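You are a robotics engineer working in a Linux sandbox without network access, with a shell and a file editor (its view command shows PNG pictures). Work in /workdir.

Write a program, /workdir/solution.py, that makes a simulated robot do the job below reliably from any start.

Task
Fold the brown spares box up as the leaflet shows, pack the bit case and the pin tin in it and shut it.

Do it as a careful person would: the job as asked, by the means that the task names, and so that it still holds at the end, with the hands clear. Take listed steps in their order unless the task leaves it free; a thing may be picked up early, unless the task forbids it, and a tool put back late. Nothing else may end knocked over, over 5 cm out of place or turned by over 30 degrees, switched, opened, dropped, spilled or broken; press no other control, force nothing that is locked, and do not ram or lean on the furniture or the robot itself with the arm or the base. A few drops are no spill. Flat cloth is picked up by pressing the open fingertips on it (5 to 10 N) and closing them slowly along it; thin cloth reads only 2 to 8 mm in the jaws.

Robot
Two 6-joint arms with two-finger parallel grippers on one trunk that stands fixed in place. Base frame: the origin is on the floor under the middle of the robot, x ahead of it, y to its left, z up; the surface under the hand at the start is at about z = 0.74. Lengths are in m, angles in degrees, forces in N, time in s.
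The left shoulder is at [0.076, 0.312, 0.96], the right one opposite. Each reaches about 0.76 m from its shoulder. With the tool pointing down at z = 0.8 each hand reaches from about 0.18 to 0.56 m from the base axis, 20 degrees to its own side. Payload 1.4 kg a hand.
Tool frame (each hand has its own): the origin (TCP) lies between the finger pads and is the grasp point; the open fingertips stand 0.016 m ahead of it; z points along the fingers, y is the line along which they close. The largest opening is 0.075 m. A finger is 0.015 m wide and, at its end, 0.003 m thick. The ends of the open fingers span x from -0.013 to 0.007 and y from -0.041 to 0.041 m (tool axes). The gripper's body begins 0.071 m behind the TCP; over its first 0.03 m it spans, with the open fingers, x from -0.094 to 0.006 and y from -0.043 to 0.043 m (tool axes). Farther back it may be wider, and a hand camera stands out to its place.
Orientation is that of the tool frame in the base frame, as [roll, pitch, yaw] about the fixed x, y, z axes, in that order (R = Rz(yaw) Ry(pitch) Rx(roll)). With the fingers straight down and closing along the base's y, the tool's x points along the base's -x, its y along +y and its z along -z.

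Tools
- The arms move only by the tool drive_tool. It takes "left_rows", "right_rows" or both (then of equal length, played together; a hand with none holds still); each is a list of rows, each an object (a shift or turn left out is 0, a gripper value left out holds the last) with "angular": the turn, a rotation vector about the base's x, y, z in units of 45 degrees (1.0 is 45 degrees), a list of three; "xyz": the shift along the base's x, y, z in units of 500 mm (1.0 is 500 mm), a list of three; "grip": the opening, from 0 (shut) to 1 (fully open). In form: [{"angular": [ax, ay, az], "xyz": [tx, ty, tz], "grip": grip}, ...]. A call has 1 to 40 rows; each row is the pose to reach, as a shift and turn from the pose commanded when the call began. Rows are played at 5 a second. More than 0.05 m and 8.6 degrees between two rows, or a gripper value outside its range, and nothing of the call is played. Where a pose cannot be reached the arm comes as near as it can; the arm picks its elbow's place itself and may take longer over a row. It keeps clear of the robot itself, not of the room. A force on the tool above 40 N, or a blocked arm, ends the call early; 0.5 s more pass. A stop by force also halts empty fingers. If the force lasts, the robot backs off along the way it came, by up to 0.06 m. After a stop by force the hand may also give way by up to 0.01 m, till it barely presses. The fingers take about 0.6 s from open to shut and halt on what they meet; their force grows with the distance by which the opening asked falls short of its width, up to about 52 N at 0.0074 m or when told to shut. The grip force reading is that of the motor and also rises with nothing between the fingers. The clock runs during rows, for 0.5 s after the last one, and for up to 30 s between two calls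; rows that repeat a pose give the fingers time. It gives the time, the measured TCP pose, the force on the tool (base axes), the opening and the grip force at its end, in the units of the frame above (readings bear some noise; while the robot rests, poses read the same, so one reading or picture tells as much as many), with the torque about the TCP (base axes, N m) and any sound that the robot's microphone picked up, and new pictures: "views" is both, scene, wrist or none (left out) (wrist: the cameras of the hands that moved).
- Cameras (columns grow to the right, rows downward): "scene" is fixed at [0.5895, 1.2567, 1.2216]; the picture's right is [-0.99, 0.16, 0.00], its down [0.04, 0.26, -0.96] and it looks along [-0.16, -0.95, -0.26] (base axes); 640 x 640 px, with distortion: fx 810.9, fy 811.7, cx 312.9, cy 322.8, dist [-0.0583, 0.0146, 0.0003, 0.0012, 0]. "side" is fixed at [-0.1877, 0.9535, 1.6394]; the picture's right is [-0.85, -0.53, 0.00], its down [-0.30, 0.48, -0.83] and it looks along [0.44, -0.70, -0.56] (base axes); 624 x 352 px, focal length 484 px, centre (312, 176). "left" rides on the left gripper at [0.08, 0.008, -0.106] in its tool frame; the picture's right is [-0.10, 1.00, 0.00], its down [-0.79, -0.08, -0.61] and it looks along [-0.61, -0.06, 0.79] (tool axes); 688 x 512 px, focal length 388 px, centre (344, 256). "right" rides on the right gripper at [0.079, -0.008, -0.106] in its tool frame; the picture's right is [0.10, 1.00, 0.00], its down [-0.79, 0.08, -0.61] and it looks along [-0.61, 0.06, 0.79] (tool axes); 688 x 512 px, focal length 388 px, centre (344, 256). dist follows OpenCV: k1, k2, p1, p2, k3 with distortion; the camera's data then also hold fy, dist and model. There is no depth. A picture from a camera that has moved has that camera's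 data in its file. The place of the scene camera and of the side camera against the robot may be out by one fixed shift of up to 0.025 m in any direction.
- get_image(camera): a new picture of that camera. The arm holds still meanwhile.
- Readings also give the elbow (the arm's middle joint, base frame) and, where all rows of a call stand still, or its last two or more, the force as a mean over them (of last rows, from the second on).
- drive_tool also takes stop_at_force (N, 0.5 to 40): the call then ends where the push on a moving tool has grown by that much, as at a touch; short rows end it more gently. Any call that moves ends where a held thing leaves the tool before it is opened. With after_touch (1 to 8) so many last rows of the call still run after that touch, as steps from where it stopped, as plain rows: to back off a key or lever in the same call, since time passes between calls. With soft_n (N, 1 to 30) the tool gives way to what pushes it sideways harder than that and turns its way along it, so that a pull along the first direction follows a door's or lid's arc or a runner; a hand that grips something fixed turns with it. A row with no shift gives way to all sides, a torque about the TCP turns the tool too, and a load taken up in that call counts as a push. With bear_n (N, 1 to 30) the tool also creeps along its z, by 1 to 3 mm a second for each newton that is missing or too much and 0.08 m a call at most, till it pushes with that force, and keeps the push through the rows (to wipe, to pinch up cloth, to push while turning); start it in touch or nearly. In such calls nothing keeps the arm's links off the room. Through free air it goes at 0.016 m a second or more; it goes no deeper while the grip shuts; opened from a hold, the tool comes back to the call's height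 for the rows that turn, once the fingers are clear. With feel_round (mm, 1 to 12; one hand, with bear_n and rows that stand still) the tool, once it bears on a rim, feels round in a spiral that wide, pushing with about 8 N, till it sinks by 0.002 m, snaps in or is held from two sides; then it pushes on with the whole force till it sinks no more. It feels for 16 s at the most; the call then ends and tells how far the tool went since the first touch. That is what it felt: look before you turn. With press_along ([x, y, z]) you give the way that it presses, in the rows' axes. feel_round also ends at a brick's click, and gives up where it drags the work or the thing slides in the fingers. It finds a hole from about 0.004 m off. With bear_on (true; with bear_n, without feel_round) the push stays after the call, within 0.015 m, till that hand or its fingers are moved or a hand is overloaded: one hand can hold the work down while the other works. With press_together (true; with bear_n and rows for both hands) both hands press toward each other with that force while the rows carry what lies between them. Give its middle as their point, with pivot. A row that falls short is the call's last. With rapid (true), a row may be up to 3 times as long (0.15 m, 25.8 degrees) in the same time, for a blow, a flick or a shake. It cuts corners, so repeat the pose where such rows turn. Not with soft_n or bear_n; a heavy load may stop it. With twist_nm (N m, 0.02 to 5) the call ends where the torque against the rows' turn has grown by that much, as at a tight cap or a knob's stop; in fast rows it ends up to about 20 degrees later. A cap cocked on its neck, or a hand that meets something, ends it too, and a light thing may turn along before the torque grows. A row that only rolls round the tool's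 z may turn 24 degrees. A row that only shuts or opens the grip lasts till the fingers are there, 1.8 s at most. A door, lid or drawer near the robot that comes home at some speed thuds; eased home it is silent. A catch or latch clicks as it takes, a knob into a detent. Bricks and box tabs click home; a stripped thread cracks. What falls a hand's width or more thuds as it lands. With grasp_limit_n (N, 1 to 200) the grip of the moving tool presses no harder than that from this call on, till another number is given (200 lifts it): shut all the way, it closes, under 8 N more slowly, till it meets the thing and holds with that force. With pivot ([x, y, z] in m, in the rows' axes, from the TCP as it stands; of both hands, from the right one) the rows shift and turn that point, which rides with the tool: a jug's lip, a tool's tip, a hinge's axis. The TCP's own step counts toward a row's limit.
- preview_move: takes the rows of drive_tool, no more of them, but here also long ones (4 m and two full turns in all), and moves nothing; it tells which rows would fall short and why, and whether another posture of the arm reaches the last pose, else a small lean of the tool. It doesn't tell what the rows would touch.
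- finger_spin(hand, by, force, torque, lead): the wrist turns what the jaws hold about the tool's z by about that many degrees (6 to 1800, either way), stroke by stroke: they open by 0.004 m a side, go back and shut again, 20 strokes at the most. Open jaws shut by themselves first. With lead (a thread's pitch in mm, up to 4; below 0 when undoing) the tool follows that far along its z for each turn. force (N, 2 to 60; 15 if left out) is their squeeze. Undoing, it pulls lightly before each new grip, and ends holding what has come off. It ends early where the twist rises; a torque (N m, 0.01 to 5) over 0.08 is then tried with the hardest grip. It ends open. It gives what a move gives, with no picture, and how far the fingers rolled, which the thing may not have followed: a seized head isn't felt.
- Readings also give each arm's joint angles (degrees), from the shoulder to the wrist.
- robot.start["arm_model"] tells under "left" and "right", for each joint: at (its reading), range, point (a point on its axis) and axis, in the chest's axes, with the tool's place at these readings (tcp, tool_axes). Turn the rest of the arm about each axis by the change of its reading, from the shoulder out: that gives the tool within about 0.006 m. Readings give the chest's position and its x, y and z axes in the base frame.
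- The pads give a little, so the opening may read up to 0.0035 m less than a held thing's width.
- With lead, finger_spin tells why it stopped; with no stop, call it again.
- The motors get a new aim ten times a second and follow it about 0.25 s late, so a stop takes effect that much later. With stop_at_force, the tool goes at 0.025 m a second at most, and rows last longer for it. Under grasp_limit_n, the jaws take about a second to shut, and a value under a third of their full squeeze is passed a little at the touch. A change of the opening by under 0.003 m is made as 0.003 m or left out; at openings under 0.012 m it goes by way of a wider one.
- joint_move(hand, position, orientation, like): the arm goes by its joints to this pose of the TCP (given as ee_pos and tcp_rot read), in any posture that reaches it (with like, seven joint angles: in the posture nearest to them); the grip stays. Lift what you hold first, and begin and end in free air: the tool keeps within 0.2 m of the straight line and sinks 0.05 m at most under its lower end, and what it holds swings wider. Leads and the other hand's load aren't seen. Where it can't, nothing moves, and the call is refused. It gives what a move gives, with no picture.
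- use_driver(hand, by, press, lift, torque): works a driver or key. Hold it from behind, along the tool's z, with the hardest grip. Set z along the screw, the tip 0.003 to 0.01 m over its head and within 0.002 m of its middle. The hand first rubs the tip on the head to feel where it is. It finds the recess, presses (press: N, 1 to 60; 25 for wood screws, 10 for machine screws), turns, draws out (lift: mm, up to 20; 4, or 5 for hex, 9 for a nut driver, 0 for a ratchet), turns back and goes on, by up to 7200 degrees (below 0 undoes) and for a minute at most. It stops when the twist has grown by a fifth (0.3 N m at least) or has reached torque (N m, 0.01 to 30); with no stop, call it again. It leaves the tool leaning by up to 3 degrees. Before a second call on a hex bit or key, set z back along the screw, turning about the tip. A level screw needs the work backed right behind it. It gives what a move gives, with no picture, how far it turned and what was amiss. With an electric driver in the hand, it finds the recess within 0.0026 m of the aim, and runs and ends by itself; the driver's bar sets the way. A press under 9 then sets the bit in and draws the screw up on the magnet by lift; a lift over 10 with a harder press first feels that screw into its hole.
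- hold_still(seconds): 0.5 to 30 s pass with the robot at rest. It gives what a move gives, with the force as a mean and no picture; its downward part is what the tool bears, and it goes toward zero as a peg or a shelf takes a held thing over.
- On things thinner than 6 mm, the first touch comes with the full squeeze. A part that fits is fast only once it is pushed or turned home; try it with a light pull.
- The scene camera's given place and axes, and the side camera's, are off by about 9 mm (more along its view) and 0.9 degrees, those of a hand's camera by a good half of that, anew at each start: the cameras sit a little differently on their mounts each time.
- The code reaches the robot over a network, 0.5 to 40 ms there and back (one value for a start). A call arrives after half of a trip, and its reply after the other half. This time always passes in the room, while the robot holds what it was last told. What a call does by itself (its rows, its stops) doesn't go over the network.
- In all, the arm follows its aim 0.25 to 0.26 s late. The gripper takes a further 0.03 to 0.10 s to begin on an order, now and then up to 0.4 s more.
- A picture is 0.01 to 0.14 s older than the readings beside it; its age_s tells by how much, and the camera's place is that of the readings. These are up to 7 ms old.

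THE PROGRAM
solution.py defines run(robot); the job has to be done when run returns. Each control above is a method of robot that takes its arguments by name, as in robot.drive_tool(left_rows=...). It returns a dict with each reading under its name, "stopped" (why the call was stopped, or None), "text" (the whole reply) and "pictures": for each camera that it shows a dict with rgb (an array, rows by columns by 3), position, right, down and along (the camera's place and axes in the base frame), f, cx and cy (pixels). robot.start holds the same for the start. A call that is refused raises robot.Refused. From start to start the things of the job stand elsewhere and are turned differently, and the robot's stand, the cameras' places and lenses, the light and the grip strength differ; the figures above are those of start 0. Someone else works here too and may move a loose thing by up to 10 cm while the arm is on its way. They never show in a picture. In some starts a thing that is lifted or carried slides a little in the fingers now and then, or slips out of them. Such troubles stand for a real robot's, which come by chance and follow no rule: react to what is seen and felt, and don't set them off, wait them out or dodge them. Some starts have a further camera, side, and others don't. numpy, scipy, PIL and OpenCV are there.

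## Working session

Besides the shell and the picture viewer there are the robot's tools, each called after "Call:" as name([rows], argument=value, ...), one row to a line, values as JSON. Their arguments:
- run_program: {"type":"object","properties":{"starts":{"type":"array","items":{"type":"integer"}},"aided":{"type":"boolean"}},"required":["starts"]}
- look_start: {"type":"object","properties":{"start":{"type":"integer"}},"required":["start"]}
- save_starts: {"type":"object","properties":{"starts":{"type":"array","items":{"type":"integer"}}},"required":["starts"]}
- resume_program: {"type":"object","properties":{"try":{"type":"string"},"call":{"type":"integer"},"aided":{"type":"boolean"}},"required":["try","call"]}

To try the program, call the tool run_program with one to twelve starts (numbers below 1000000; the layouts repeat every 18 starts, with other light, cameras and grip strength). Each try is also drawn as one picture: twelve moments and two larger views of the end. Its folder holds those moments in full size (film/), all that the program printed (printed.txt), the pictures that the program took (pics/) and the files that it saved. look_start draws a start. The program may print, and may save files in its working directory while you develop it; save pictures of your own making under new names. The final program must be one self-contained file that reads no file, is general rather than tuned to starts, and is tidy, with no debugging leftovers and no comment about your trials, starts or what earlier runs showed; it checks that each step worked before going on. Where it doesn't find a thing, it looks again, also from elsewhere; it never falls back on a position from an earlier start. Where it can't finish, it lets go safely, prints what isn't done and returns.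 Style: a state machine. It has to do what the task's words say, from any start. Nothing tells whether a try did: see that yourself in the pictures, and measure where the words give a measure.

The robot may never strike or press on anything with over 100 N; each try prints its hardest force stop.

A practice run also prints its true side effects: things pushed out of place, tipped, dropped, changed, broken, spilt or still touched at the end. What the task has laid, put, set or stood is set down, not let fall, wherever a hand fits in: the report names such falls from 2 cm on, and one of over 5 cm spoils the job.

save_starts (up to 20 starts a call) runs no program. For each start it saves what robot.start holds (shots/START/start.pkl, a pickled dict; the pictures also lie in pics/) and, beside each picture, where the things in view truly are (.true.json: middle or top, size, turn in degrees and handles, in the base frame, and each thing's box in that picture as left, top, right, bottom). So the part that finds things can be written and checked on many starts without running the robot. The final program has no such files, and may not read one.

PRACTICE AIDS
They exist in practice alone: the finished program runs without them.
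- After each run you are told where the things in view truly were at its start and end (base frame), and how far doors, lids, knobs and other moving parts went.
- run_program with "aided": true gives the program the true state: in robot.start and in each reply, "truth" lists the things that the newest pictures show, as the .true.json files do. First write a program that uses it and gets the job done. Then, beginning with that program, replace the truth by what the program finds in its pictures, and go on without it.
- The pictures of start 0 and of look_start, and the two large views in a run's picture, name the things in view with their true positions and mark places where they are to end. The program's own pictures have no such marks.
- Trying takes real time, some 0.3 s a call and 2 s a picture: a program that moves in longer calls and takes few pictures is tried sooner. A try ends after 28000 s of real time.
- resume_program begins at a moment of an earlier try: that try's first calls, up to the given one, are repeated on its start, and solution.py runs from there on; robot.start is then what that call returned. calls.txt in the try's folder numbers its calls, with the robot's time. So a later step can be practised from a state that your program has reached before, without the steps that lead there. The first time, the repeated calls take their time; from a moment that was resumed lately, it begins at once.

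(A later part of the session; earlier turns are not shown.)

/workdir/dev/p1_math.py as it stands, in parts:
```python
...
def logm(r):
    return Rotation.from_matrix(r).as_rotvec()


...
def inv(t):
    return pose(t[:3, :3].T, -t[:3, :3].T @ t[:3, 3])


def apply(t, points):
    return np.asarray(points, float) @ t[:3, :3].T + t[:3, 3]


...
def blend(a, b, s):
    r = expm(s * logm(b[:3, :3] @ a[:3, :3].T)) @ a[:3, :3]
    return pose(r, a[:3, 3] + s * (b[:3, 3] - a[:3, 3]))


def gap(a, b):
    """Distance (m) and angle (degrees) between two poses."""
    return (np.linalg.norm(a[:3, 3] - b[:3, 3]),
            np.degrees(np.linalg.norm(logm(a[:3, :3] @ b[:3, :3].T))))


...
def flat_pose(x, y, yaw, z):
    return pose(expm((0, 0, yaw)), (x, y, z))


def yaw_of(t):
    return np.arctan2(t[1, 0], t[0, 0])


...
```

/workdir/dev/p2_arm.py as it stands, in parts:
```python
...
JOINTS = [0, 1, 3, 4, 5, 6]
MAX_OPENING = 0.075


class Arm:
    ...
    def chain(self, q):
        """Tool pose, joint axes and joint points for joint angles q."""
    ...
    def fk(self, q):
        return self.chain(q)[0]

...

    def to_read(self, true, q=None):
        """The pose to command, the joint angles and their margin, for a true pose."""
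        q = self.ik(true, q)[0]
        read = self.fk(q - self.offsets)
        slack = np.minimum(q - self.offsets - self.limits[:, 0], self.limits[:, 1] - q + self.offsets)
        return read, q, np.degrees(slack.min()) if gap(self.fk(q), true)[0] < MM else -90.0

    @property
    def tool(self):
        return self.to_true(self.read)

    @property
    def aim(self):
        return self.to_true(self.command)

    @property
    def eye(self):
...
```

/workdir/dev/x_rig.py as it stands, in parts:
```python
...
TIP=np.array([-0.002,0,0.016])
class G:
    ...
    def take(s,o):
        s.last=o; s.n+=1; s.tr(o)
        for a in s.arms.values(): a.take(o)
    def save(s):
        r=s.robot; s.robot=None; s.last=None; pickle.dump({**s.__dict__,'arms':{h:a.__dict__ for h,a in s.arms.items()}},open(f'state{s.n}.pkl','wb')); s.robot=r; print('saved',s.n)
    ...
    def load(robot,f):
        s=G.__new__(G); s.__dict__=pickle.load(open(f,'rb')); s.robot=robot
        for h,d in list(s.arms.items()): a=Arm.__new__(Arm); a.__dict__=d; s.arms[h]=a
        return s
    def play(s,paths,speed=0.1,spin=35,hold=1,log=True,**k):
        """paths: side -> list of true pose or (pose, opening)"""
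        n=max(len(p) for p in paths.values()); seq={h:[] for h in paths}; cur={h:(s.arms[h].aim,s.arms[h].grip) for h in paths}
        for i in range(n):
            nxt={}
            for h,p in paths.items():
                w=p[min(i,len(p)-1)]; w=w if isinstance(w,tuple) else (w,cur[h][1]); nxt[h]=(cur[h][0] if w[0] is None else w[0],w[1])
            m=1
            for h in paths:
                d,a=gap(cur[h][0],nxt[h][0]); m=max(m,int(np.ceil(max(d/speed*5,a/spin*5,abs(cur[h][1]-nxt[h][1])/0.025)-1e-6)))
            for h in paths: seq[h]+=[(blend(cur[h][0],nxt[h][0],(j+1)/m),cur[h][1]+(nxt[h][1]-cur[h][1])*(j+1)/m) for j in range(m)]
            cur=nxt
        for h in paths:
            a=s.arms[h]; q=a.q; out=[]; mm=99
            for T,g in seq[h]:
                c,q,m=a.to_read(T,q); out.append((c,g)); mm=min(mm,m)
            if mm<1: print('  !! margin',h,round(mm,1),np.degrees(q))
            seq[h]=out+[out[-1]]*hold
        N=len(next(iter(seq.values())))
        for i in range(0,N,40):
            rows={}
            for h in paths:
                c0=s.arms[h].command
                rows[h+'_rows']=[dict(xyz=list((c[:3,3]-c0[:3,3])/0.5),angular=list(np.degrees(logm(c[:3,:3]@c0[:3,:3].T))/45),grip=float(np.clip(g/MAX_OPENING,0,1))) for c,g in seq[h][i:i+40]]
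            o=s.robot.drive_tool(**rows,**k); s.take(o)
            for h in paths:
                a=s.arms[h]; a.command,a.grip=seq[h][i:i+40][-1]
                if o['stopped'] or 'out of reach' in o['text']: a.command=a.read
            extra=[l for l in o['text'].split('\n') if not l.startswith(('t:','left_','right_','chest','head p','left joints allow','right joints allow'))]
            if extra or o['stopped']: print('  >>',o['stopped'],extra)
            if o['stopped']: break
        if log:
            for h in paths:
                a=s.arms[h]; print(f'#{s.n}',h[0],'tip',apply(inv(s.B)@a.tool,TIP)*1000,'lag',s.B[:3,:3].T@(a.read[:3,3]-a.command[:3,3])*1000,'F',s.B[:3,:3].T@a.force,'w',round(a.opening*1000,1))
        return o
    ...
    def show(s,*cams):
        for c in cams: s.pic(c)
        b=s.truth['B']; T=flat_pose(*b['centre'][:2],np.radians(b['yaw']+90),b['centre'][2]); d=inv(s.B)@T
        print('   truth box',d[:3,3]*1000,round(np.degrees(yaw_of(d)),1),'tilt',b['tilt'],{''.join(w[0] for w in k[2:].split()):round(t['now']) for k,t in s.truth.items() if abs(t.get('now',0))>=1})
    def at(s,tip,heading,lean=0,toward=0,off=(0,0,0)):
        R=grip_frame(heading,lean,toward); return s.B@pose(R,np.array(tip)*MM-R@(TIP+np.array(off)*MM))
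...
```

```bash
cd /workdir; cat > dev/mont.py <<'E'
import sys,glob,cv2,numpy as np
# usage: mont.py run pattern first last cols scale [x0 y0 x1 y1]
run=sorted(glob.glob(f'/workdir/runs/{sys.argv[1]}*'))[-1] if sys.argv[1]!='-' else sorted(glob.glob('/workdir/runs/*'))[-1]
fs=sorted(glob.glob(f'{run}/{sys.argv[2]}'))
fs=eval(f'fs[{sys.argv[3]}]') if ':' in sys.argv[3] else [fs[int(i)] for i in sys.argv[3].split(',')]
cols=int(sys.argv[4]); sc=float(sys.argv[5]); ims=[]
for f in fs:
    im=cv2.imread(f)
    if len(sys.argv)>6: x0,y0,x1,y1=map(int,sys.argv[6:10]); im=im[y0:y1,x0:x1]
    im=cv2.resize(im,None,fx=sc,fy=sc,interpolation=cv2.INTER_CUBIC if sc>1 else cv2.INTER_AREA)
    cv2.putText(im,f.split('/')[-1][:-4],(3,14),0,0.5,(0,0,255),1); ims.append(im)
h=max(i.shape[0] for i in ims); w=max(i.shape[1] for i in ims); W=np.zeros((h*((len(ims)+cols-1)//cols),w*cols,3),'u1')
for i,im in enumerate(ims): W[i//cols*h:i//cols*h+im.shape[0],i%cols*w:i%cols*w+im.shape[1]]=im
cv2.imwrite('/tmp/v.png',W)
E
python3 dev/mont.py - 'pics/*left.png' -8: 4 1.4 200 90 480 330; ls runs/004*/film
```

```text
00_0s.png
01_7s.png
02_14s.png
03_20s.png
04_28s.png
05_35s.png
06_47s.png
07_54s.png
08_59s.png
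09_65s.png
10_70s.png
11_75s.png
```

View /tmp/v.png

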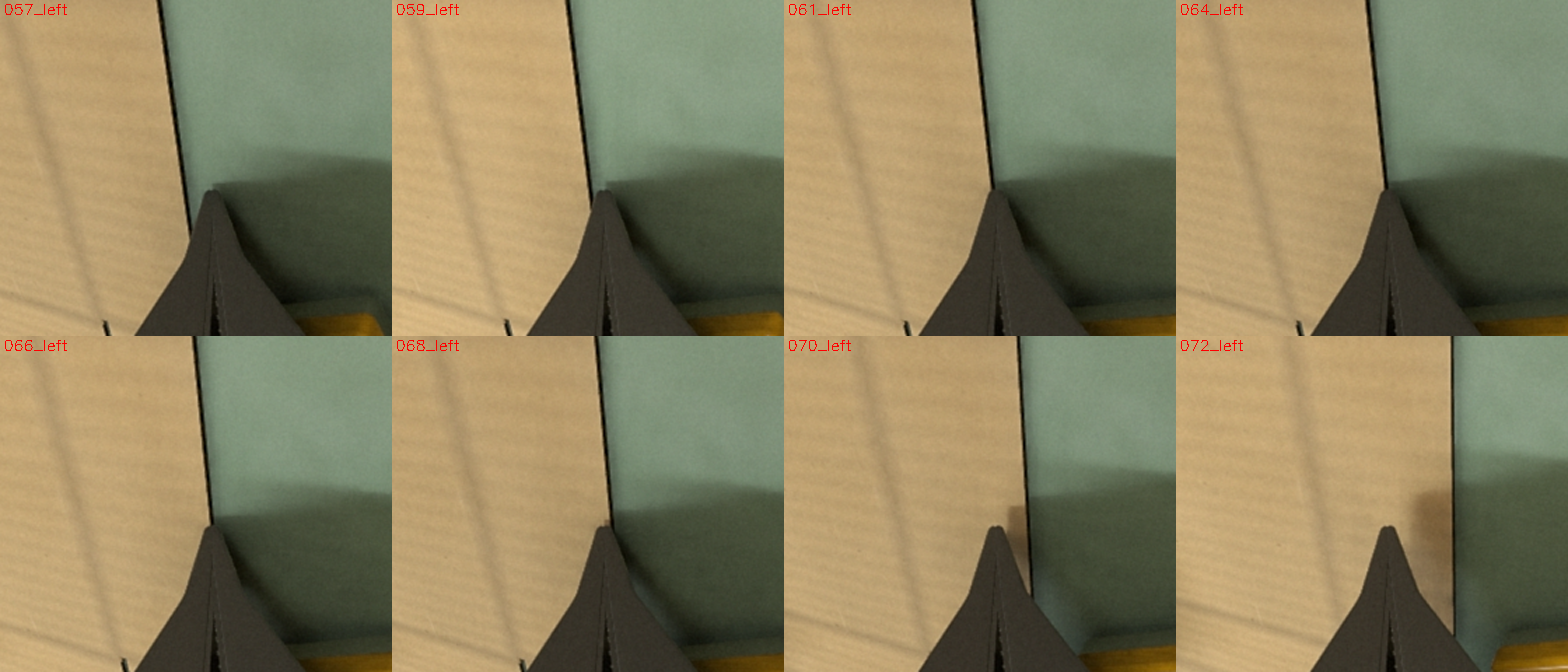

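```bash
cd /workdir; cat > dev/b.sh <<'E'
cat /workdir/dev/p1_math.py /workdir/dev/p2_arm.py /workdir/dev/x_rig.py /workdir/dev/e.py > /workdir/solution.py
E
cat > dev/e.py <<'E'
def run(robot):
    g=G.load(robot,'/workdir/runs/004_start1/state45.pkl'); at=g.at
    L=lambda v,z,lean=15: at((0,v,z),0,lean,-90,(0,15,0))
    g.play({'right':[at((0,-40,-14),20,20,70)],'left':[(at((0,145,20),0,25,-90),0.0)]},speed=.05)
    g.play({'left':[(L(143,20),0.03),L(143,-7)]},speed=.05); g.save()
    for v,z in ((135,-7),(128,-7),(128,3),(128,10),(124,18),(112,26),(91,30)):
        g.play({'left':[L(v,z)]},speed=.02); g.show('left')
    g.play({'left':[L(130,30)]},speed=.05); g.show('left')
    g.play({'left':[L(75,27)]},speed=.05); g.show('left')
    g.play({'left':[L(130,30)]},speed=.05); g.show('left')
    robot.hold_still(seconds=10); g.show('left')
E
sh dev/b.sh
```

```text
(no output)
```

Call:
resume_program(try="004_start1", call=45, aided=true)

```text
start 1: the program ran to its end; ended at 95 s after 24 calls; force stops 0; side effects: spares is still touched; picture: runs/005_start1/film.png
truly, at the start (base frame, m): brown spares box middle [0.407, -0.049, 0.741], turned -94.0 degrees; bit case middle [0.448, -0.266, 0.749], turned -175.0 degrees; brown spares box inside top [0.409, -0.049, 0.743], turned -94.0 degrees; pin tin middle [0.47, 0.129, 0.749], turned 23.0 degrees; brown spares box right front ear middle [0.315, -0.157, 0.741], turned to -0.0 degrees (shut 90.0, open 0.0); brown spares box right side middle [0.4, -0.162, 0.741], turned to 0.0 degrees (shut 90.0, open 0.0); brown spares box right back ear middle [0.482, -0.167, 0.741], turned to 0.0 degrees (shut 90.0, open 0.0); brown spares box front wall middle [0.324, -0.044, 0.741],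 turned to -0.0 degrees (shut 90.0, open 0.0); brown spares box wall top middle [0.299, -0.042, 0.741], turned to -0.0 degrees (shut 90.0, open 0.0); brown spares box inner wall middle [0.275, -0.041, 0.741], turned to 0.0 degrees (shut 90.0, open 0.0); brown spares box back wall middle [0.49, -0.055, 0.741], turned to -0.0 degrees (shut 90.0, open 0.0); brown spares box right lid wing middle [0.564, -0.162, 0.741], turned to 0.0 degrees (shut 90.0, open 0.0); brown spares box left front ear middle [0.329, 0.069, 0.741], turned to -0.0 degrees (shut 90.0, open 0.0); brown spares box lid middle [0.568, -0.06, 0.741], turned to -0.0 degrees (shut 90.0, open 0.0); brown spares box left side middle [0.414, 0.064, 0.741], turned to 0.0 degrees (shut 90.0, open 0.0); box leaflet middle [0.533, -0.546, 0.873], turned -94.0 degrees
truly, at the end (base frame, m): brown spares box middle [0.407, -0.049, 0.741], turned -94.0 degrees; bit case middle [0.448, -0.266, 0.749], turned -175.0 degrees; brown spares box inside top [0.409, -0.049, 0.743], turned -94.0 degrees; pin tin middle [0.47, 0.129, 0.749], turned 23.0 degrees; brown spares box left side middle [0.415, 0.064, 0.741], turned to 0.0 degrees (shut 90.0, open 0.0); brown spares box right side middle [0.4, -0.162, 0.741], turned to 0.0 degrees (shut 90.0, open 0.0); brown spares box left front ear middle [0.329, 0.069, 0.742], turned to -0.0 degrees (shut 90.0, open 0.0); brown spares box back wall middle [0.49, -0.054, 0.741], turned to 0.0 degrees (shut 90.0, open 0.0); brown spares box front wall middle [0.324, -0.044, 0.741], turned to 0.0 degrees (shut 90.0, open 0.0); brown spares box left back ear middle [0.497, 0.058, 0.741], turned to 0.0 degrees (shut 90.0, open 0.0); brown spares box right back ear middle [0.483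, -0.167, 0.741], turned to 0.0 degrees (shut 90.0, open 0.0); brown spares box right front ear middle [0.315, -0.156, 0.742], turned to 0.0 degrees (shut 90.0, open 0.0); brown spares box wall top middle [0.299, -0.042, 0.742], turned to -0.0 degrees (shut 90.0, open 0.0); brown spares box inner wall middle [0.275, -0.04, 0.742], turned to -0.0 degrees (shut 90.0, open 0.0); brown spares box lid middle [0.568, -0.059, 0.742], turned to -0.0 degrees (shut 90.0, open 0.0); brown spares box right lid wing middle [0.564, -0.162, 0.741], turned to 0.0 degrees (shut 90.0, open 0.0)
truly, parts that move: brown spares box right front ear turns from 90 (shut) to 0 (open) degrees: -0 at the start, -0 to -0 on the way, 0 at the end; brown spares box right side turns from 90 (shut) to 0 (open) degrees: 0 at the start, 0 to 0 on the way, 0 at the end; brown spares box right back ear turns from 90 (shut) to 0 (open) degrees: 0 at the start, 0 to 0 on the way, 0 at the end; brown spares box front wall turns from 90 (shut) to 0 (open) degrees: -0 at the start, -0 to -0 on the way, 0 at the end; brown spares box wall top turns from 90 (shut) to 0 (open) degrees: -0 at the start, -0 to -0 on the way, -0 at the end; brown spares box inner wall turns from 90 (shut) to 0 (open) degrees: 0 at the start, 0 to 0 on the way, -0 at the end; brown spares box back wall turns from 90 (shut) to 0 (open) degrees: -0 at the start, -0 to -0 on the way, 0 at the end; brown spares box right lid wing turns from 90 (shut) to 0 (open) degrees: 0 at the start, 0 to 0 on the way, 0 at the end
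#46 r tip [  2.  -40.2   3.8] lag [ 2.  -0.2 17.8] F [-1.6 -2.8 10.3] w 0.0
#46 l tip [ -1.4 146.5  16.2] lag [-1.3  1.4 -3.7] F [-1.  -0.5 -1.5] w 0.0
#47 l tip [  1.2 127.7   4.1] lag [ 1.2 -0.7  7.1] F [ 2.  -0.6  2.1] w 29.4
saved 47
#48 l tip [  0.9 127.1   3.6] lag [0.8 6.4 6.8] F [-1.6  2.8  4.5] w 29.7
   truth box [-8.5  3.1  1. ] 0.2 tilt 0 {}
#50 l tip [  0.7 126.5   3.4] lag [ 0.5 12.4  6.6] F [-0.6  4.1  4.6] w 29.7
   truth box [-8.5  3.1  1. ] 0.2 tilt 0 {}
#52 l tip [ -1.  118.2   5.4] lag [-1.1  4.4 -1.5] F [-1.4  1.9 -0.3] w 29.7
   truth box [-8.5  3.1  1. ] 0.2 tilt 0 {}
#54 l tip [ -1.7 117.4   7.4] lag [-1.7  3.6 -6.4] F [ 0.5 -0.6 -1. ] w 29.4
   truth box [-8.5  3.1  1. ] 0.2 tilt 0 {}
#56 l tip [ -0.9 114.4  16.1] lag [-1.   4.6 -5.7] F [ 0.3  0.6 -0.2] w 29.4
   truth box [-8.5  3.1  1. ] 0.2 tilt 0 {}
#58 l tip [ -1.3 101.4  24.1] lag [-1.3  3.7 -5.7] F [-0.2  0.4  0.5] w 29.4
   truth box [-8.5  3.1  1. ] 0.2 tilt 0 {}
#60 l tip [ 0.8 78.5 34.9] lag [0.7 1.9 0.9] F [-1.4  0.7  0.5] w 29.4
   truth box [-8.5  3.1  1. ] 0.2 tilt 0 {}
#62 l tip [ -2.3 114.1  31.6] lag [-2.2 -1.6 -2.2] F [ 4.2 -1.3 -1.3] w 29.4
   truth box [-8.5  3.1  1. ] 0.2 tilt 0 {}
#64 l tip [ 0.4 61.6 32.4] lag [0.3 1.1 1.5] F [-1.3  1.   0.7] w 29.4
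   truth box [-8.5  3.1  1. ] 0.2 tilt 0 {}
#66 l tip [ -1.3 116.1  30.9] lag [-1.2  0.4 -2.8] F [ 1.3 -1.2 -0.2] w 29.4
   truth box [-8.5  3.1  1. ] 0.2 tilt 0 {}
   truth box [-8.5  3.1  1. ] 0.2 tilt 0 {}
```

```bash
cd /workdir; cat > dev/e.py <<'E'
def run(robot):
    g=G.load(robot,'/workdir/runs/005_start1/state47.pkl'); at=g.at
    for lean,push in ((15,118),(35,120),(3,120)):
        L=lambda v,z: at((0,v,z),0,lean,-90,(0,15,0))
        g.play({'left':[L(143,15),L(143,-7)]},speed=.05)
        for v,z in ((push,-7),(push,-2),(push,1),(push,4),(push,8),(push,14)):
            g.play({'left':[L(v,z)]},speed=.02); g.show(*(['left'] if z in(-7,4) else []))
        g.show('left')
        g.play({'left':[L(143,25)]},speed=.05)
E
sh dev/b.sh
```

```text
(no output)
```

Call:
resume_program(try="005_start1", call=47, aided=true)

```text
start 1: the program ran to its end; ended at 101 s after 33 calls; force stops 0; side effects: spares is still touched; picture: runs/006_start1/film.png
truly, at the start (base frame, m): brown spares box middle [0.407, -0.049, 0.741], turned -94.0 degrees; bit case middle [0.448, -0.266, 0.749], turned -175.0 degrees; brown spares box inside top [0.409, -0.049, 0.743], turned -94.0 degrees; pin tin middle [0.47, 0.129, 0.749], turned 23.0 degrees; brown spares box right front ear middle [0.315, -0.157, 0.741], turned to -0.0 degrees (shut 90.0, open 0.0); brown spares box right side middle [0.4, -0.162, 0.741], turned to 0.0 degrees (shut 90.0, open 0.0); brown spares box right back ear middle [0.482, -0.167, 0.741], turned to 0.0 degrees (shut 90.0, open 0.0); brown spares box front wall middle [0.324, -0.044, 0.741], turned to -0.0 degrees (shut 90.0, open 0.0); brown spares box wall top middle [0.299, -0.042, 0.741], turned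 to -0.0 degrees (shut 90.0, open 0.0); brown spares box inner wall middle [0.275, -0.041, 0.741], turned to 0.0 degrees (shut 90.0, open 0.0); brown spares box back wall middle [0.49, -0.055, 0.741], turned to -0.0 degrees (shut 90.0, open 0.0); brown spares box right lid wing middle [0.564, -0.162, 0.741], turned to 0.0 degrees (shut 90.0, open 0.0); brown spares box left front ear middle [0.329, 0.069, 0.741], turned to -0.0 degrees (shut 90.0, open 0.0); brown spares box lid middle [0.568, -0.06, 0.741], turned to -0.0 degrees (shut 90.0, open 0.0); brown spares box left side middle [0.414, 0.064, 0.741], turned to 0.0 degrees (shut 90.0, open 0.0); box leaflet middle [0.533, -0.546, 0.873], turned -94.0 degrees
truly, at the end (base frame, m): brown spares box middle [0.407, -0.049, 0.741], turned -94.0 degrees; bit case middle [0.448, -0.266, 0.749], turned -175.0 degrees; brown spares box inside top [0.409, -0.049, 0.743], turned -94.0 degrees; pin tin middle [0.47, 0.129, 0.749], turned 23.0 degrees; brown spares box left side middle [0.414, 0.064, 0.741], turned to 0.0 degrees (shut 90.0, open 0.0); brown spares box right side middle [0.4, -0.162, 0.741], turned to 0.0 degrees (shut 90.0, open 0.0); brown spares box left front ear middle [0.329, 0.069, 0.742], turned to 0.0 degrees (shut 90.0, open 0.0); brown spares box left back ear middle [0.497, 0.058, 0.742], turned to 0.1 degrees (shut 90.0, open 0.0); brown spares box back wall middle [0.49, -0.054, 0.742], turned to 0.1 degrees (shut 90.0, open 0.0); brown spares box front wall middle [0.324, -0.044, 0.741], turned to 0.0 degrees (shut 90.0, open 0.0); brown spares box right back ear middle [0.483, -0.167, 0.742], turned to 0.0 degrees (shut 90.0, open 0.0); brown spares box right front ear middle [0.315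, -0.157, 0.742], turned to 0.0 degrees (shut 90.0, open 0.0); brown spares box wall top middle [0.299, -0.042, 0.742], turned to -0.0 degrees (shut 90.0, open 0.0); brown spares box inner wall middle [0.275, -0.041, 0.742], turned to -0.0 degrees (shut 90.0, open 0.0); brown spares box lid middle [0.568, -0.059, 0.742], turned to -0.1 degrees (shut 90.0, open 0.0); brown spares box left lid wing middle [0.577, 0.043, 0.742], turned to -0.0 degrees (shut 90.0, open 0.0)
truly, parts that move: brown spares box right front ear turns from 90 (shut) to 0 (open) degrees: -0 at the start, -0 to -0 on the way, 0 at the end; brown spares box right side turns from 90 (shut) to 0 (open) degrees: 0 at the start, 0 to 0 on the way, 0 at the end; brown spares box right back ear turns from 90 (shut) to 0 (open) degrees: 0 at the start, 0 to 0 on the way, 0 at the end; brown spares box front wall turns from 90 (shut) to 0 (open) degrees: -0 at the start, -0 to -0 on the way, 0 at the end; brown spares box wall top turns from 90 (shut) to 0 (open) degrees: -0 at the start, -0 to -0 on the way, -0 at the end; brown spares box inner wall turns from 90 (shut) to 0 (open) degrees: 0 at the start, 0 to 0 on the way, -0 at the end; brown spares box back wall turns from 90 (shut) to 0 (open) degrees: -0 at the start, -0 to 0.1 on the way, 0.1 at the end; brown spares box right lid wing turns from 90 (shut) to 0 (open) degrees: 0 at the start, 0 to 0 on the way, 0 at the end
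th box [-8.5  3.1  1. ] 0.2 tilt 0 {}
#52 l tip [  0.8 117.1   3.6] lag [ 0.6 12.9 -1. ] F [-0.7  3.4  0.4] w 29.7
   truth box [-8.5  3.1  1. ] 0.2 tilt 0 {}
#53 l tip [  0.8 117.1   4. ] lag [ 0.6 12.9 -3.6] F [-0.8  3.3  0.5] w 29.7
   truth box [-8.5  3.1  1. ] 0.2 tilt 0 {}
#55 l tip [  0.6 116.9   4.8] lag [ 0.4 12.7 -6.8] F [ 0.7  1.4 -1.5] w 29.7
   truth box [-8.5  3.1  1. ] 0.2 tilt 0 {'ls': 1}
#56 l tip [  0.7 117.2   7.4] lag [  0.5  12.9 -10.2] F [ 0.7  3.9 -2.1] w 29.7
   truth box [-8.5  3.1  1. ] 0.2 tilt 0 {'ls': 5}
   truth box [-8.5  3.1  1. ] 0.2 tilt 0 {'ls': 5}
#58 l tip [ -1.1 128.3  24.6] lag [-1.  -0.3 -4.2] F [ 0.8 -0.6 -0.2] w 29.4
#59 l tip [  0.9 129.5   8.9] lag [ 1.  -1.1  7.3] F [-0.7  0.4  2.9] w 29.4
#60 l tip [  1.3 124.2   8.8] lag [ 1.1 15.8  7.6] F [-0.8  6.3  5.3] w 29.7
   truth box [-8.5  3.1  1. ] 0.2 tilt 0 {}
#62 l tip [  0.  119.2   8.9] lag [-0.1 10.9  2.7] F [-0.2  3.5  3. ] w 29.7
   truth box [-8.5  3.1  1. ] 0.2 tilt 0 {}
#63 l tip [  0.1 119.2   9. ] lag [-0.  11.  -0.2] F [0.1 4.7 2.5] w 29.7
   truth box [-8.5  3.1  1. ] 0.2 tilt 0 {}
#64 l tip [  0.1 119.2   9.1] lag [-0.  11.  -3.1] F [0.1 3.2 0.4] w 29.7
   truth box [-8.5  3.1  1. ] 0.2 tilt 0 {}
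#66 l tip [  0.2 119.3   9.3] lag [ 0.1 11.1 -6.9] F [-0.3  3.2 -0.2] w 29.7
   truth box [-8.5  3.1  1. ] 0.2 tilt 0 {}
#67 l tip [ -0.5 111.4  17. ] lag [-0.6  3.4 -5.4] F [ 2.8  0.5 -1.8] w 29.4
   truth box [-8.5  3.1  1. ] 0.2 tilt 0 {}
   truth box [-8.5  3.1  1. ] 0.2 tilt 0 {}
#69 l tip [ -0.5 130.4  30.2] lag [-0.4 -0.4 -3.3] F [ 1.7 -0.4 -1.1] w 29.4
#70 l tip [  2.1 127.4   1.1] lag [ 2.  -0.5  7.2] F [-0.5  0.9  3.9] w 29.4
#71 l tip [  1.7 117.2   1.8] lag [ 1.6 11.6  8.2] F [-0.7  3.6  3. ] w 29.4
   truth box [-8.5  3.1  1. ] 0.2 tilt 0 {}
#73 l tip [  1.7 117.2   2. ] lag [ 1.6 11.6  3.4] F [0.4 2.5 1.2] w 29.7
   truth box [-8.5  3.1  1. ] 0.2 tilt 0 {}
#74 l tip [  1.7 117.2   2.1] lag [ 1.6 11.6  0.5] F [-0.8  1.8  1.1] w 29.7
   truth box [-8.5  3.1  1. ] 0.2 tilt 0 {}
#75 l tip [  1.  117.4   2.4] lag [ 0.9 11.8 -2.2] F [-3.7  2.5  0.1] w 29.7
   truth box [-8.5  3.1  1. ] 0.2 tilt 0 {}
#77 l tip [ -1.7 117.2   3.4] lag [-1.7 11.5 -5.2] F [0.3 2.4 0. ] w 29.7
   truth box [-8.5  3.1  1. ] 0.2 tilt 0 {}
#78 l tip [  0.7 112.6  10.1] lag [ 0.6  7.2 -4.7] F [0.1 0.1 0.3] w 29.4
   truth box [-8.5  3.1  1. ] 0.2 tilt 0 {}
   truth box [-8.5  3.1  1. ] 0.2 tilt 0 {}
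#80 l tip [ -0.5 128.6  22.4] lag [-0.6  0.4 -3.4] F [ 0.1 -0.4 -0.3] w 29.4
```

```bash
cd /workdir; head -12 runs/006*/printed.txt; python3 dev/mont.py - 'pics/*left.png' -9: 3 1.4 200 110 560 330
```

```text
#48 l tip [  1.9 127.    4. ] lag [ 1.8 -1.3  6.9] F [-1.7  0.3  2. ] w 29.4
#49 l tip [  0.7 117.1   3.4] lag [ 0.5 12.9  6.8] F [-1.2  4.1  3.2] w 29.7
   truth box [-8.5  3.1  1. ] 0.2 tilt 0 {}
#51 l tip [  0.8 117.1   3.5] lag [ 0.6 12.9  1.9] F [-0.7  2.6  0.7] w 29.7
   truth box [-8.5  3.1  1. ] 0.2 tilt 0 {}
#52 l tip [  0.8 117.1   3.6] lag [ 0.6 12.9 -1. ] F [-0.7  3.4  0.4] w 29.7
   truth box [-8.5  3.1  1. ] 0.2 tilt 0 {}
#53 l tip [  0.8 117.1   4. ] lag [ 0.6 12.9 -3.6] F [-0.8  3.3  0.5] w 29.7
   truth box [-8.5  3.1  1. ] 0.2 tilt 0 {}
#55 l tip [  0.6 116.9   4.8] lag [ 0.4 12.7 -6.8] F [ 0.7  1.4 -1.5] w 29.7
   truth box [-8.5  3.1  1. ] 0.2 tilt 0 {'ls': 1}
#56 l tip [  0.7 117.2   7.4] lag [  0.5  12.9 -10.2] F [ 0.7  3.9 -2.1] w 29.7
```

View /tmp/v.png

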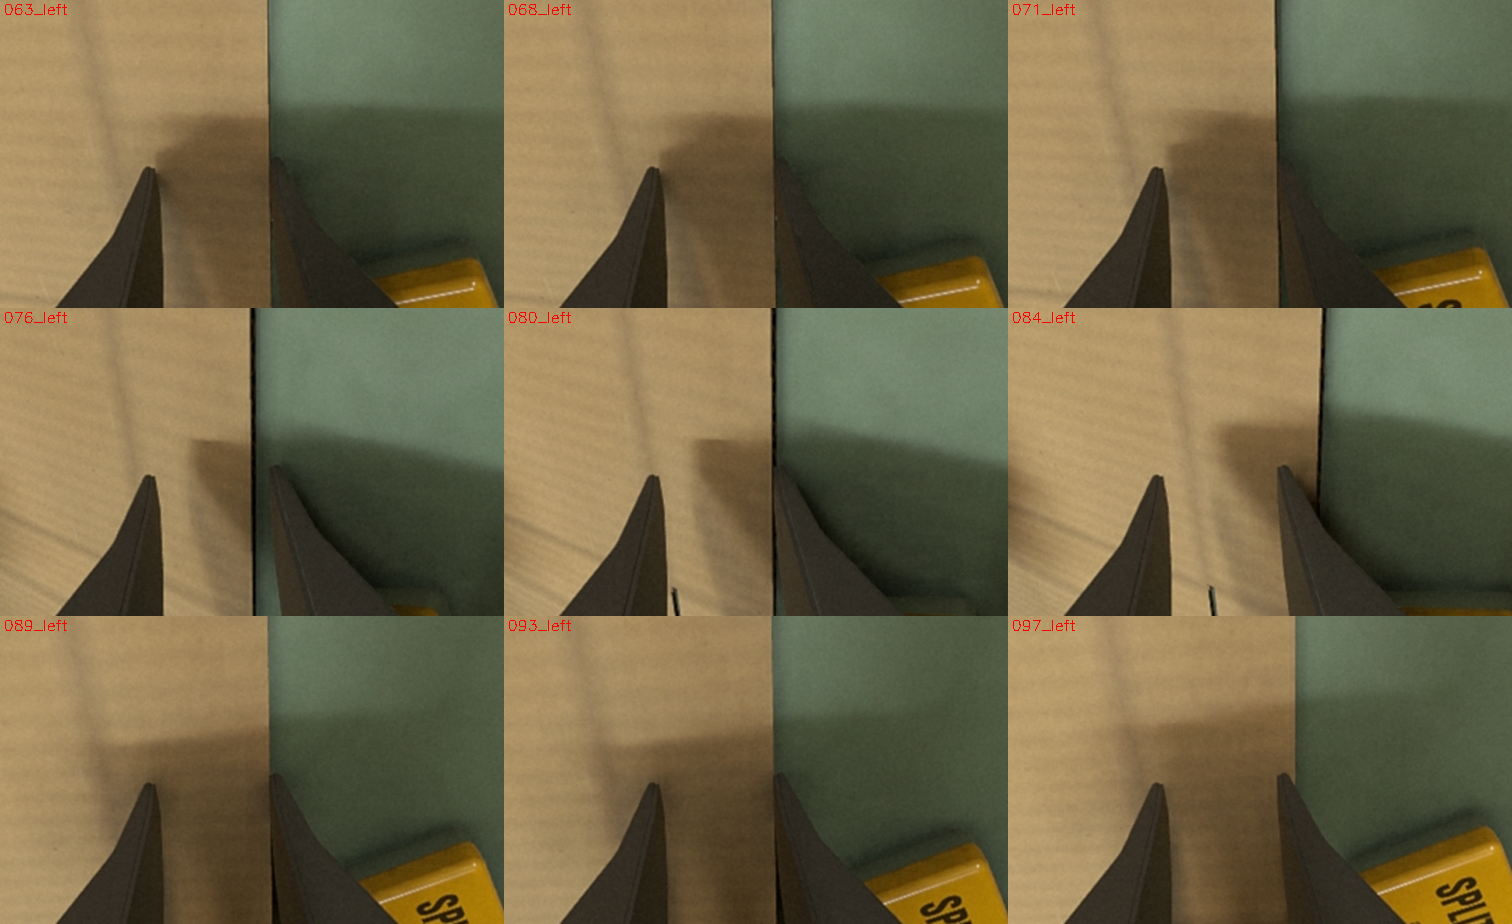

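```bash
cd /workdir; python3 - <<'E'
s=open('dev/x_rig.py').read()
s=s.replace("""apply(inv(s.B)@a.tool,TIP)*1000,'lag'""","""apply(inv(s.B)@a.tool,TIP+s.off.get(h,0))*1000,'lag'""").replace("""'w',round(a.opening*1000,1))""","""'w',round(a.opening*1000),s.state())""")
s=s.replace("""        b=s.truth['B']; T=flat_pose(*b['centre'][:2],np.radians(b['yaw']+90),b['centre'][2]); d=inv(s.B)@T
        print('   truth box',d[:3,3]*1000,round(np.degrees(yaw_of(d)),1),'tilt',b['tilt'],{''.join(w[0] for w in k[2:].split()):round(t['now']) for k,t in s.truth.items() if abs(t.get('now',0))>=1})
""","""        print('   ',s.state())
    off={}
    def state(s):
        b=s.truth['B']; T=flat_pose(*b['centre'][:2],np.radians(b['yaw']+90),b['centre'][2]); d=inv(s.B)@T@flat_pose(.0085,-.0031,-.0036,-.001)
        o=' '.join(''.join(w[0] for w in k[2:].split())+'=%.0f'%t['now'] for k,t in s.truth.items() if abs(t.get('now',0))>=1)
        if np.abs(d[:3,3]).max()>.0012 or abs(yaw_of(d))>.01 or b['tilt']: o+=' box %s %.0f t%s'%(np.round(d[:3,3]*1000),np.degrees(yaw_of(d)),b['tilt'])
        return o
""")
open('dev/x_rig.py','w').write(s)
E
cat > dev/e.py <<'E'
def run(robot):
    g=G.load(robot,'/workdir/runs/005_start1/state47.pkl'); at=g.at; g.off={'left':np.array([0,.015,0])}
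    L=lambda v,z,lean=15: at((0,v,z),0,lean,-90,(0,15,0))
    for v,z in ((112,-7),(110,5),(110,12),(110,18),(108,24),(103,30),(95,33),(85,33)):
        g.play({'left':[L(v,z)]},speed=.02)
    g.show('left')
    g.play({'left':[L(140,25)]},speed=.05)
    for v,z in((70,30),(60,22),(52,15)):
        g.play({'left':[L(100,20),L(v,z)]},speed=.05)
        g.play({'left':[L(100,20),L(130,20)]},speed=.05)
    g.take(robot.hold_still(seconds=10)); g.show('left','scene'); g.save()
E
sh dev/b.sh
```

```text
(no output)
```

Call:
resume_program(try="005_start1", call=47, aided=true)

```text
start 1: the program ran to its end; ended at 107 s after 19 calls; force stops 0; side effects: spares is still touched; picture: runs/007_start1/film.png
truly, at the start (base frame, m): brown spares box middle [0.407, -0.049, 0.741], turned -94.0 degrees; bit case middle [0.448, -0.266, 0.749], turned -175.0 degrees; brown spares box inside top [0.409, -0.049, 0.743], turned -94.0 degrees; pin tin middle [0.47, 0.129, 0.749], turned 23.0 degrees; brown spares box right front ear middle [0.315, -0.157, 0.741], turned to -0.0 degrees (shut 90.0, open 0.0); brown spares box right side middle [0.4, -0.162, 0.741], turned to 0.0 degrees (shut 90.0, open 0.0); brown spares box right back ear middle [0.482, -0.167, 0.741], turned to 0.0 degrees (shut 90.0, open 0.0); brown spares box front wall middle [0.324, -0.044, 0.741], turned to -0.0 degrees (shut 90.0, open 0.0); brown spares box wall top middle [0.299, -0.042, 0.741], turned to -0.0 degrees (shut 90.0, open 0.0); brown spares box inner wall middle [0.275, -0.041, 0.741], turned to 0.0 degrees (shut 90.0, open 0.0); brown spares box back wall middle [0.49, -0.055, 0.741], turned to -0.0 degrees (shut 90.0, open 0.0); brown spares box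 right lid wing middle [0.564, -0.162, 0.741], turned to 0.0 degrees (shut 90.0, open 0.0); brown spares box left front ear middle [0.329, 0.069, 0.741], turned to -0.0 degrees (shut 90.0, open 0.0); brown spares box lid middle [0.568, -0.06, 0.741], turned to -0.0 degrees (shut 90.0, open 0.0); brown spares box left side middle [0.414, 0.064, 0.741], turned to 0.0 degrees (shut 90.0, open 0.0); box leaflet middle [0.533, -0.546, 0.873], turned -94.0 degrees
truly, at the end (base frame, m): brown spares box middle [0.407, -0.049, 0.741], turned -94.0 degrees; bit case middle [0.448, -0.266, 0.749], turned -175.0 degrees; brown spares box inside top [0.409, -0.049, 0.743], turned -94.0 degrees; pin tin middle [0.47, 0.129, 0.749], turned 23.0 degrees; brown spares box left side middle [0.415, 0.064, 0.742], turned to 0.5 degrees (shut 90.0, open 0.0); brown spares box right side middle [0.4, -0.162, 0.741], turned to 0.0 degrees (shut 90.0, open 0.0); brown spares box left front ear middle [0.329, 0.069, 0.742], turned to 0.0 degrees (shut 90.0, open 0.0); brown spares box left back ear middle [0.497, 0.059, 0.742], turned to 0.0 degrees (shut 90.0, open 0.0); brown spares box back wall middle [0.49, -0.054, 0.741], turned to 0.0 degrees (shut 90.0, open 0.0); brown spares box front wall middle [0.324, -0.044, 0.741], turned to 0.0 degrees (shut 90.0, open 0.0); brown spares box right back ear middle [0.483, -0.167, 0.741], turned to 0.0 degrees (shut 90.0, open 0.0); brown spares box right front ear middle [0.315, -0.156, 0.742], turned to 0.0 degrees (shut 90.0, open 0.0); brown spares box wall top middle [0.299, -0.042, 0.742], turned to -0.0 degrees (shut 90.0, open 0.0); brown spares box inner wall middle [0.275, -0.04, 0.742], turned to -0.0 degrees (shut 90.0, open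 0.0); brown spares box lid middle [0.568, -0.059, 0.742], turned to -0.0 degrees (shut 90.0, open 0.0); brown spares box left lid wing middle [0.578, 0.043, 0.742], turned to -0.0 degrees (shut 90.0, open 0.0)
truly, parts that move: brown spares box right front ear turns from 90 (shut) to 0 (open) degrees: -0 at the start, -0 to -0 on the way, 0 at the end; brown spares box right side turns from 90 (shut) to 0 (open) degrees: 0 at the start, 0 to 0 on the way, 0 at the end; brown spares box right back ear turns from 90 (shut) to 0 (open) degrees: 0 at the start, 0 to 0 on the way, 0 at the end; brown spares box front wall turns from 90 (shut) to 0 (open) degrees: -0 at the start, -0 to -0 on the way, 0 at the end; brown spares box wall top turns from 90 (shut) to 0 (open) degrees: -0 at the start, -0 to -0 on the way, -0 at the end; brown spares box inner wall turns from 90 (shut) to 0 (open) degrees: 0 at the start, 0 to 0 on the way, -0 at the end; brown spares box back wall turns from 90 (shut) to 0 (open) degrees: -0 at the start, -0 to -0 on the way, 0 at the end; brown spares box right lid wing turns from 90 (shut) to 0 (open) degrees: 0 at the start, 0 to 0 on the way, 0 at the end
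#48 l tip [  0.9 131.2   0.1] lag [ 0.6 18.   6.7] F [-1.9  4.3  2.9] w 30 
#49 l tip [  1.  131.1   0.8] lag [ 0.6 19.8 -4.7] F [ 0.2  4.5 -0.6] w 30 
#50 l tip [  1.  131.3   2.6] lag [ 0.7 20.  -9.9] F [ 0.3  4.2 -1.3] w 30 ls=3
#51 l tip [  0.8 130.9   5.8] lag [  0.5  19.6 -12.6] F [ 0.8  3.4 -1.7] w 30 ls=6
#52 l tip [  1.4 111.6  21.1] lag [ 1.1  3.3 -3.1] F [ 3.7 -2.2 -0.9] w 29 
#53 l tip [ -0.5 107.3  24.1] lag [-0.6  4.  -6. ] F [-0.5  1.  -0.4] w 29 
#54 l tip [ 0.5 97.7 31.9] lag [ 0.4  2.5 -1.2] F [-2.4  1.3 -0.7] w 29 
#55 l tip [ 1.4 86.9 34.8] lag [1.2 1.8 1.7] F [-1.7  1.7  0.3] w 29 
    
#57 l tip [ -1.8 140.3  21.7] lag [-1.6  0.1 -3.3] F [ 1.1 -0.4 -1. ] w 29 
#58 l tip [ 0.4 70.2 31.6] lag [0.3 0.4 1.7] F [-0.6  0.3  0.4] w 29 
#59 l tip [ -1.8 129.8  17.6] lag [-1.7 -0.3 -2.4] F [ 2.8 -0.9 -0.8] w 29 
#60 l tip [-0.3 59.7 23.9] lag [-0.3 -0.2  2. ] F [-0.6  0.1 -0.1] w 29 
#61 l tip [ -1.6 130.6  17.2] lag [-1.4  0.4 -2.8] F [ 1.1 -0.2 -0.6] w 29 
#62 l tip [ 0.4 52.3 17. ] lag [0.2 0.5 2. ] F [-1.1  0.3  0.4] w 29 
#63 l tip [ -0.9 130.2  16. ] lag [-0.7  0.1 -4. ] F [ 1.2 -1.5  0.4] w 29 
    
saved 66
```

```bash
cd /workdir; python3 - <<'E'
s=open('dev/p2_arm.py').read()
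s=s.replace('''MAX_OPENING = 0.075
''','''MAX_OPENING = 0.075
JOINT_STIFFNESS = np.array([80.0, 80.0, 80.0, 10.0, 10.0, 10.0])
''')
s=s.replace('''    @property
    def tool(self):''','''    def loaded(self, q, force, point):
        """The pose to command so that the tool, at joint angles q, pushes with
        `force` at its `point`."""
        t, axes, points = self.chain(q)
        torque = (np.cross(apply(t, point) - points, force) * axes).sum(1)
        return self.fk(q - self.offsets + torque / JOINT_STIFFNESS)

    @property
    def tool(self):''')
open('dev/p2_arm.py','w').write(s)
s=open('dev/x_rig.py').read()
a=s.index('    def play('); b=s.index('        N=len(next')
s=s[:a]+'''    def play(s,paths,speed=0.1,spin=35,hold=1,log=True,**k):
        """paths: side -> list of true pose or (pose, opening[, force in box axes])"""
        n=max(len(p) for p in paths.values()); seq={h:[] for h in paths}
        cur={h:(getattr(s.arms[h],'goal',None) or (s.arms[h].aim,s.arms[h].grip,np.zeros(3))) for h in paths}
        for i in range(n):
            nxt={}
            for h,p in paths.items():
                w=p[min(i,len(p)-1)]; w=w if isinstance(w,tuple) else (w,None)
                nxt[h]=(cur[h][0] if w[0] is None else w[0],cur[h][1] if w[1] is None else w[1],s.B[:3,:3]@w[2] if len(w)>2 else np.zeros(3))
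            m=1
            for h in paths:
                d,a=gap(cur[h][0],nxt[h][0]); m=max(m,int(np.ceil(max(d/speed*5,a/spin*5,abs(cur[h][1]-nxt[h][1])/0.025,np.linalg.norm(cur[h][2]-nxt[h][2])/2.5)-1e-6)))
            for h in paths: seq[h]+=[(blend(cur[h][0],nxt[h][0],(j+1)/m),*[cur[h][e]+(nxt[h][e]-cur[h][e])*(j+1)/m for e in(1,2)]) for j in range(m)]
            cur=nxt
        for h in paths:
            a=s.arms[h]; q=a.q; out=[]; mm=99; a.goal=cur[h]
            for T,g,F in seq[h]:
                c,q,m=a.to_read(T,q); out.append((a.loaded(q,F,TIP+s.off.get(h,0)),g)); mm=min(mm,m)
            if mm<1: print('  !! margin',h,round(mm,1),np.degrees(q))
            seq[h]=out+[out[-1]]*hold
'''+s[b:]
s=s.replace("a.command=a.read\n","a.command=a.read; a.goal=None\n")
s=s.replace("""'lag',s.B[:3,:3].T@(a.read[:3,3]-a.command[:3,3])*1000,'F',s.B[:3,:3].T@a.force""","""'rot',s.B[:3,:3].T@np.degrees(logm(a.tool[:3,:3]@cur[h][0][:3,:3].T)),'F',s.B[:3,:3].T@a.force""")
open('dev/x_rig.py','w').write(s)
E
cat > dev/e.py <<'E'
def run(robot):
    g=G.load(robot,'/workdir/runs/005_start1/state47.pkl'); at=g.at; g.off={'left':np.array([0,.015,0])}
    L=lambda v,z,lean=12: at((0,v,z),0,lean,-90,(0,15,0))
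    g.play({'right':[(at((0,-40,4),20,20,70),0,(0,0,-18))]})
    for v,z,F in ((135,0,(0,-2,-3)),(135,0,(0,-10,-3)),(135,2,(0,-10,2)),(135,6,(0,-10,2)),(134,10,(0,-10,2)),(132,15,(0,-8,2)),(128,22,(0,-4,2)),(115,28,(0,-2,1)),(93,32,(0,-2,0))):
        g.play({'left':[(L(v,z),None,F)]},speed=.02)
    g.show('left')
    g.play({'left':[L(130,25)]},speed=.05)
    for v,z in((70,30),(60,22),(52,15)):
        g.play({'left':[L(100,20),L(v,z)]},speed=.05)
        g.play({'left':[L(100,20),L(130,20)]},speed=.05)
    g.take(robot.hold_still(seconds=10)); g.show('left','scene'); g.save()
E
sh dev/b.sh
```

```text
(no output)
```

Call:
resume_program(try="005_start1", call=47, aided=true)

```text
start 1: the program ran to its end; ended at 109 s after 21 calls; force stops 0; side effects: spares is still touched; picture: runs/008_start1/film.png
truly, at the start (base frame, m): brown spares box middle [0.407, -0.049, 0.741], turned -94.0 degrees; bit case middle [0.448, -0.266, 0.749], turned -175.0 degrees; brown spares box inside top [0.409, -0.049, 0.743], turned -94.0 degrees; pin tin middle [0.47, 0.129, 0.749], turned 23.0 degrees; brown spares box right front ear middle [0.315, -0.157, 0.741], turned to -0.0 degrees (shut 90.0, open 0.0); brown spares box right side middle [0.4, -0.162, 0.741], turned to 0.0 degrees (shut 90.0, open 0.0); brown spares box right back ear middle [0.482, -0.167, 0.741], turned to 0.0 degrees (shut 90.0, open 0.0); brown spares box front wall middle [0.324, -0.044, 0.741], turned to -0.0 degrees (shut 90.0, open 0.0); brown spares box wall top middle [0.299, -0.042, 0.741], turned to -0.0 degrees (shut 90.0, open 0.0); brown spares box inner wall middle [0.275, -0.041, 0.741], turned to 0.0 degrees (shut 90.0, open 0.0); brown spares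 box back wall middle [0.49, -0.055, 0.741], turned to -0.0 degrees (shut 90.0, open 0.0); brown spares box right lid wing middle [0.564, -0.162, 0.741], turned to 0.0 degrees (shut 90.0, open 0.0); brown spares box left front ear middle [0.329, 0.069, 0.741], turned to -0.0 degrees (shut 90.0, open 0.0); brown spares box lid middle [0.568, -0.06, 0.741], turned to -0.0 degrees (shut 90.0, open 0.0); brown spares box left side middle [0.414, 0.064, 0.741], turned to 0.0 degrees (shut 90.0, open 0.0); box leaflet middle [0.533, -0.546, 0.873], turned -94.0 degrees
truly, at the end (base frame, m): brown spares box middle [0.407, -0.05, 0.741], turned -94.0 degrees; bit case middle [0.448, -0.266, 0.749], turned -175.0 degrees; brown spares box inside top [0.409, -0.05, 0.743], turned -94.0 degrees; pin tin middle [0.47, 0.129, 0.749], turned 23.0 degrees; brown spares box left side middle [0.414, 0.063, 0.741], turned to 0.0 degrees (shut 90.0, open 0.0); brown spares box right side middle [0.4, -0.163, 0.741], turned to 0.1 degrees (shut 90.0, open 0.0); brown spares box left front ear middle [0.329, 0.069, 0.742], turned to -0.0 degrees (shut 90.0, open 0.0); brown spares box left back ear middle [0.497, 0.058, 0.742], turned to 0.0 degrees (shut 90.0, open 0.0); brown spares box front wall middle [0.324, -0.044, 0.741], turned to 0.0 degrees (shut 90.0, open 0.0); brown spares box back wall middle [0.49, -0.055, 0.741], turned to 0.1 degrees (shut 90.0, open 0.0); brown spares box right back ear middle [0.482, -0.168, 0.742], turned to 0.1 degrees (shut 90.0, open 0.0); brown spares box right front ear middle [0.315, -0.157, 0.742], turned to 0.0 degrees (shut 90.0, open 0.0); brown spares box wall top middle [0.299, -0.043, 0.742], turned to -0.0 degrees (shut 90.0,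 open 0.0); brown spares box inner wall middle [0.275, -0.041, 0.742], turned to -0.0 degrees (shut 90.0, open 0.0); brown spares box lid middle [0.568, -0.06, 0.742], turned to -0.0 degrees (shut 90.0, open 0.0); brown spares box left lid wing middle [0.577, 0.042, 0.742], turned to -0.0 degrees (shut 90.0, open 0.0)
truly, parts that move: brown spares box right front ear turns from 90 (shut) to 0 (open) degrees: -0 at the start, -0 to -0 on the way, 0 at the end; brown spares box right side turns from 90 (shut) to 0 (open) degrees: 0 at the start, 0 to 0.1 on the way, 0.1 at the end; brown spares box right back ear turns from 90 (shut) to 0 (open) degrees: 0 at the start, 0 to 0.1 on the way, 0.1 at the end; brown spares box front wall turns from 90 (shut) to 0 (open) degrees: -0 at the start, -0 to -0 on the way, 0 at the end; brown spares box wall top turns from 90 (shut) to 0 (open) degrees: -0 at the start, -0 to -0 on the way, -0 at the end; brown spares box inner wall turns from 90 (shut) to 0 (open) degrees: 0 at the start, 0 to 0 on the way, -0 at the end; brown spares box back wall turns from 90 (shut) to 0 (open) degrees: -0 at the start, -0 to 0.1 on the way, 0.1 at the end; brown spares box right lid wing turns from 90 (shut) to 0 (open) degrees: 0 at the start, 0 to 0 on the way, 0 at the end
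#48 r tip [  0.8 -42.5   2.2] rot [-0.5  0.1 -0.3] F [ 0.3  0.1 17.1] w 0 
#49 l tip [ -1.3 132.3  -0.1] rot [-0.7 -0.4 -0.3] F [-1.5  2.5  2.3] w 30 
#50 l tip [ -1.9 129.1   0.3] rot [-1.1  0.2 -0.3] F [-1.2  9.3  2.1] w 30 
#51 l tip [ -1.5 128.5   1.9] rot [-1.3  0.2 -0.2] F [ 0.   8.9 -1.2] w 30 ls=1
#52 l tip [ -1.5 128.6   4.4] rot [-1.3  0.2 -0.2] F [-0.6  8.4 -1.5] w 30 ls=5
#53 l tip [ -1.6 128.2   8.1] rot [-1.3  0.3 -0.2] F [-0.5  7.6 -2.2] w 30 ls=10
#54 l tip [ -1.3 128.3  10.5] rot [-1.   0.3 -0.1] F [ 0.2  8.  -1.9] w 30 ls=13
#55 l tip [  5.  106.8  29.5] rot [-4.2 -1.1 -0.7] F [-1.1 -0.4 -0.4] w 29 
#56 l tip [  3.9 102.   35.1] rot [-3.2 -0.8 -0.6] F [-0.6  0.1 -0.2] w 29 
#57 l tip [ 2.4 81.1 37.1] rot [-2.8 -0.6 -0.6] F [-1.7  1.3  0. ] w 29 
    
#59 l tip [ -1.5 128.   22.9] rot [-0.2  0.4 -0. ] F [-0.3 -1.7 -0.6] w 29 
#60 l tip [ 0.1 69.3 32.3] rot [-0.8 -0.1 -0.2] F [-1.7  1.7  0.4] w 29 
#61 l tip [ -2.  128.2  17.6] rot [ 0.2  0.5 -0. ] F [ 0.7 -0.4  0.2] w 29 
#62 l tip [ 0.4 60.2 24.2] rot [-0.9 -0.1 -0.2] F [-1.2  0.6  0.6] w 29 
#63 l tip [ -1.4 128.9  16.4] rot [ 0.2  0.4 -0. ] F [ 1.2 -1.1 -0.3] w 29 
#64 l tip [-0.4 51.8 16.9] rot [-0.8 -0.1 -0.2] F [-1.2  0.9  0. ] w 29 
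#65 l tip [ -1.9 129.5  17.2] rot [ 0.3  0.4 -0. ] F [-1.4 -0.1  0.4] w 29 
    
saved 68
```

```bash
cd /workdir; cat > dev/e.py <<'E'
def run(robot):
    g=G.load(robot,'/workdir/runs/005_start1/state47.pkl'); at=g.at; g.off={'left':np.array([0,.015,0])}
    L=lambda v,z,lean=8: at((0,v,z),0,lean,-90,(0,15,0))
    g.play({'right':[(at((0,-40,4),20,20,70),0,(0,0,-18))]})
    g.play({'left':[(L(135,0),None,(0,-2,-6)),(L(129,0),None,(0,-10,-6))]})
    for a in (0,5,10,15,20,25,30,35,40,50,60,70):
        c,s=np.cos(np.radians(a)),np.sin(np.radians(a))
        g.play({'left':[(L(91.5+38*c,38*s),None,np.array((0,-c,-s))*11+np.array((0,-s,c))*2)]},speed=.02)
    g.show('left')
    g.play({'left':[L(130,45)]},speed=.05)
    g.take(robot.hold_still(seconds=10)); g.show('left'); g.save()
E
sh dev/b.sh
```

```text
(no output)
```

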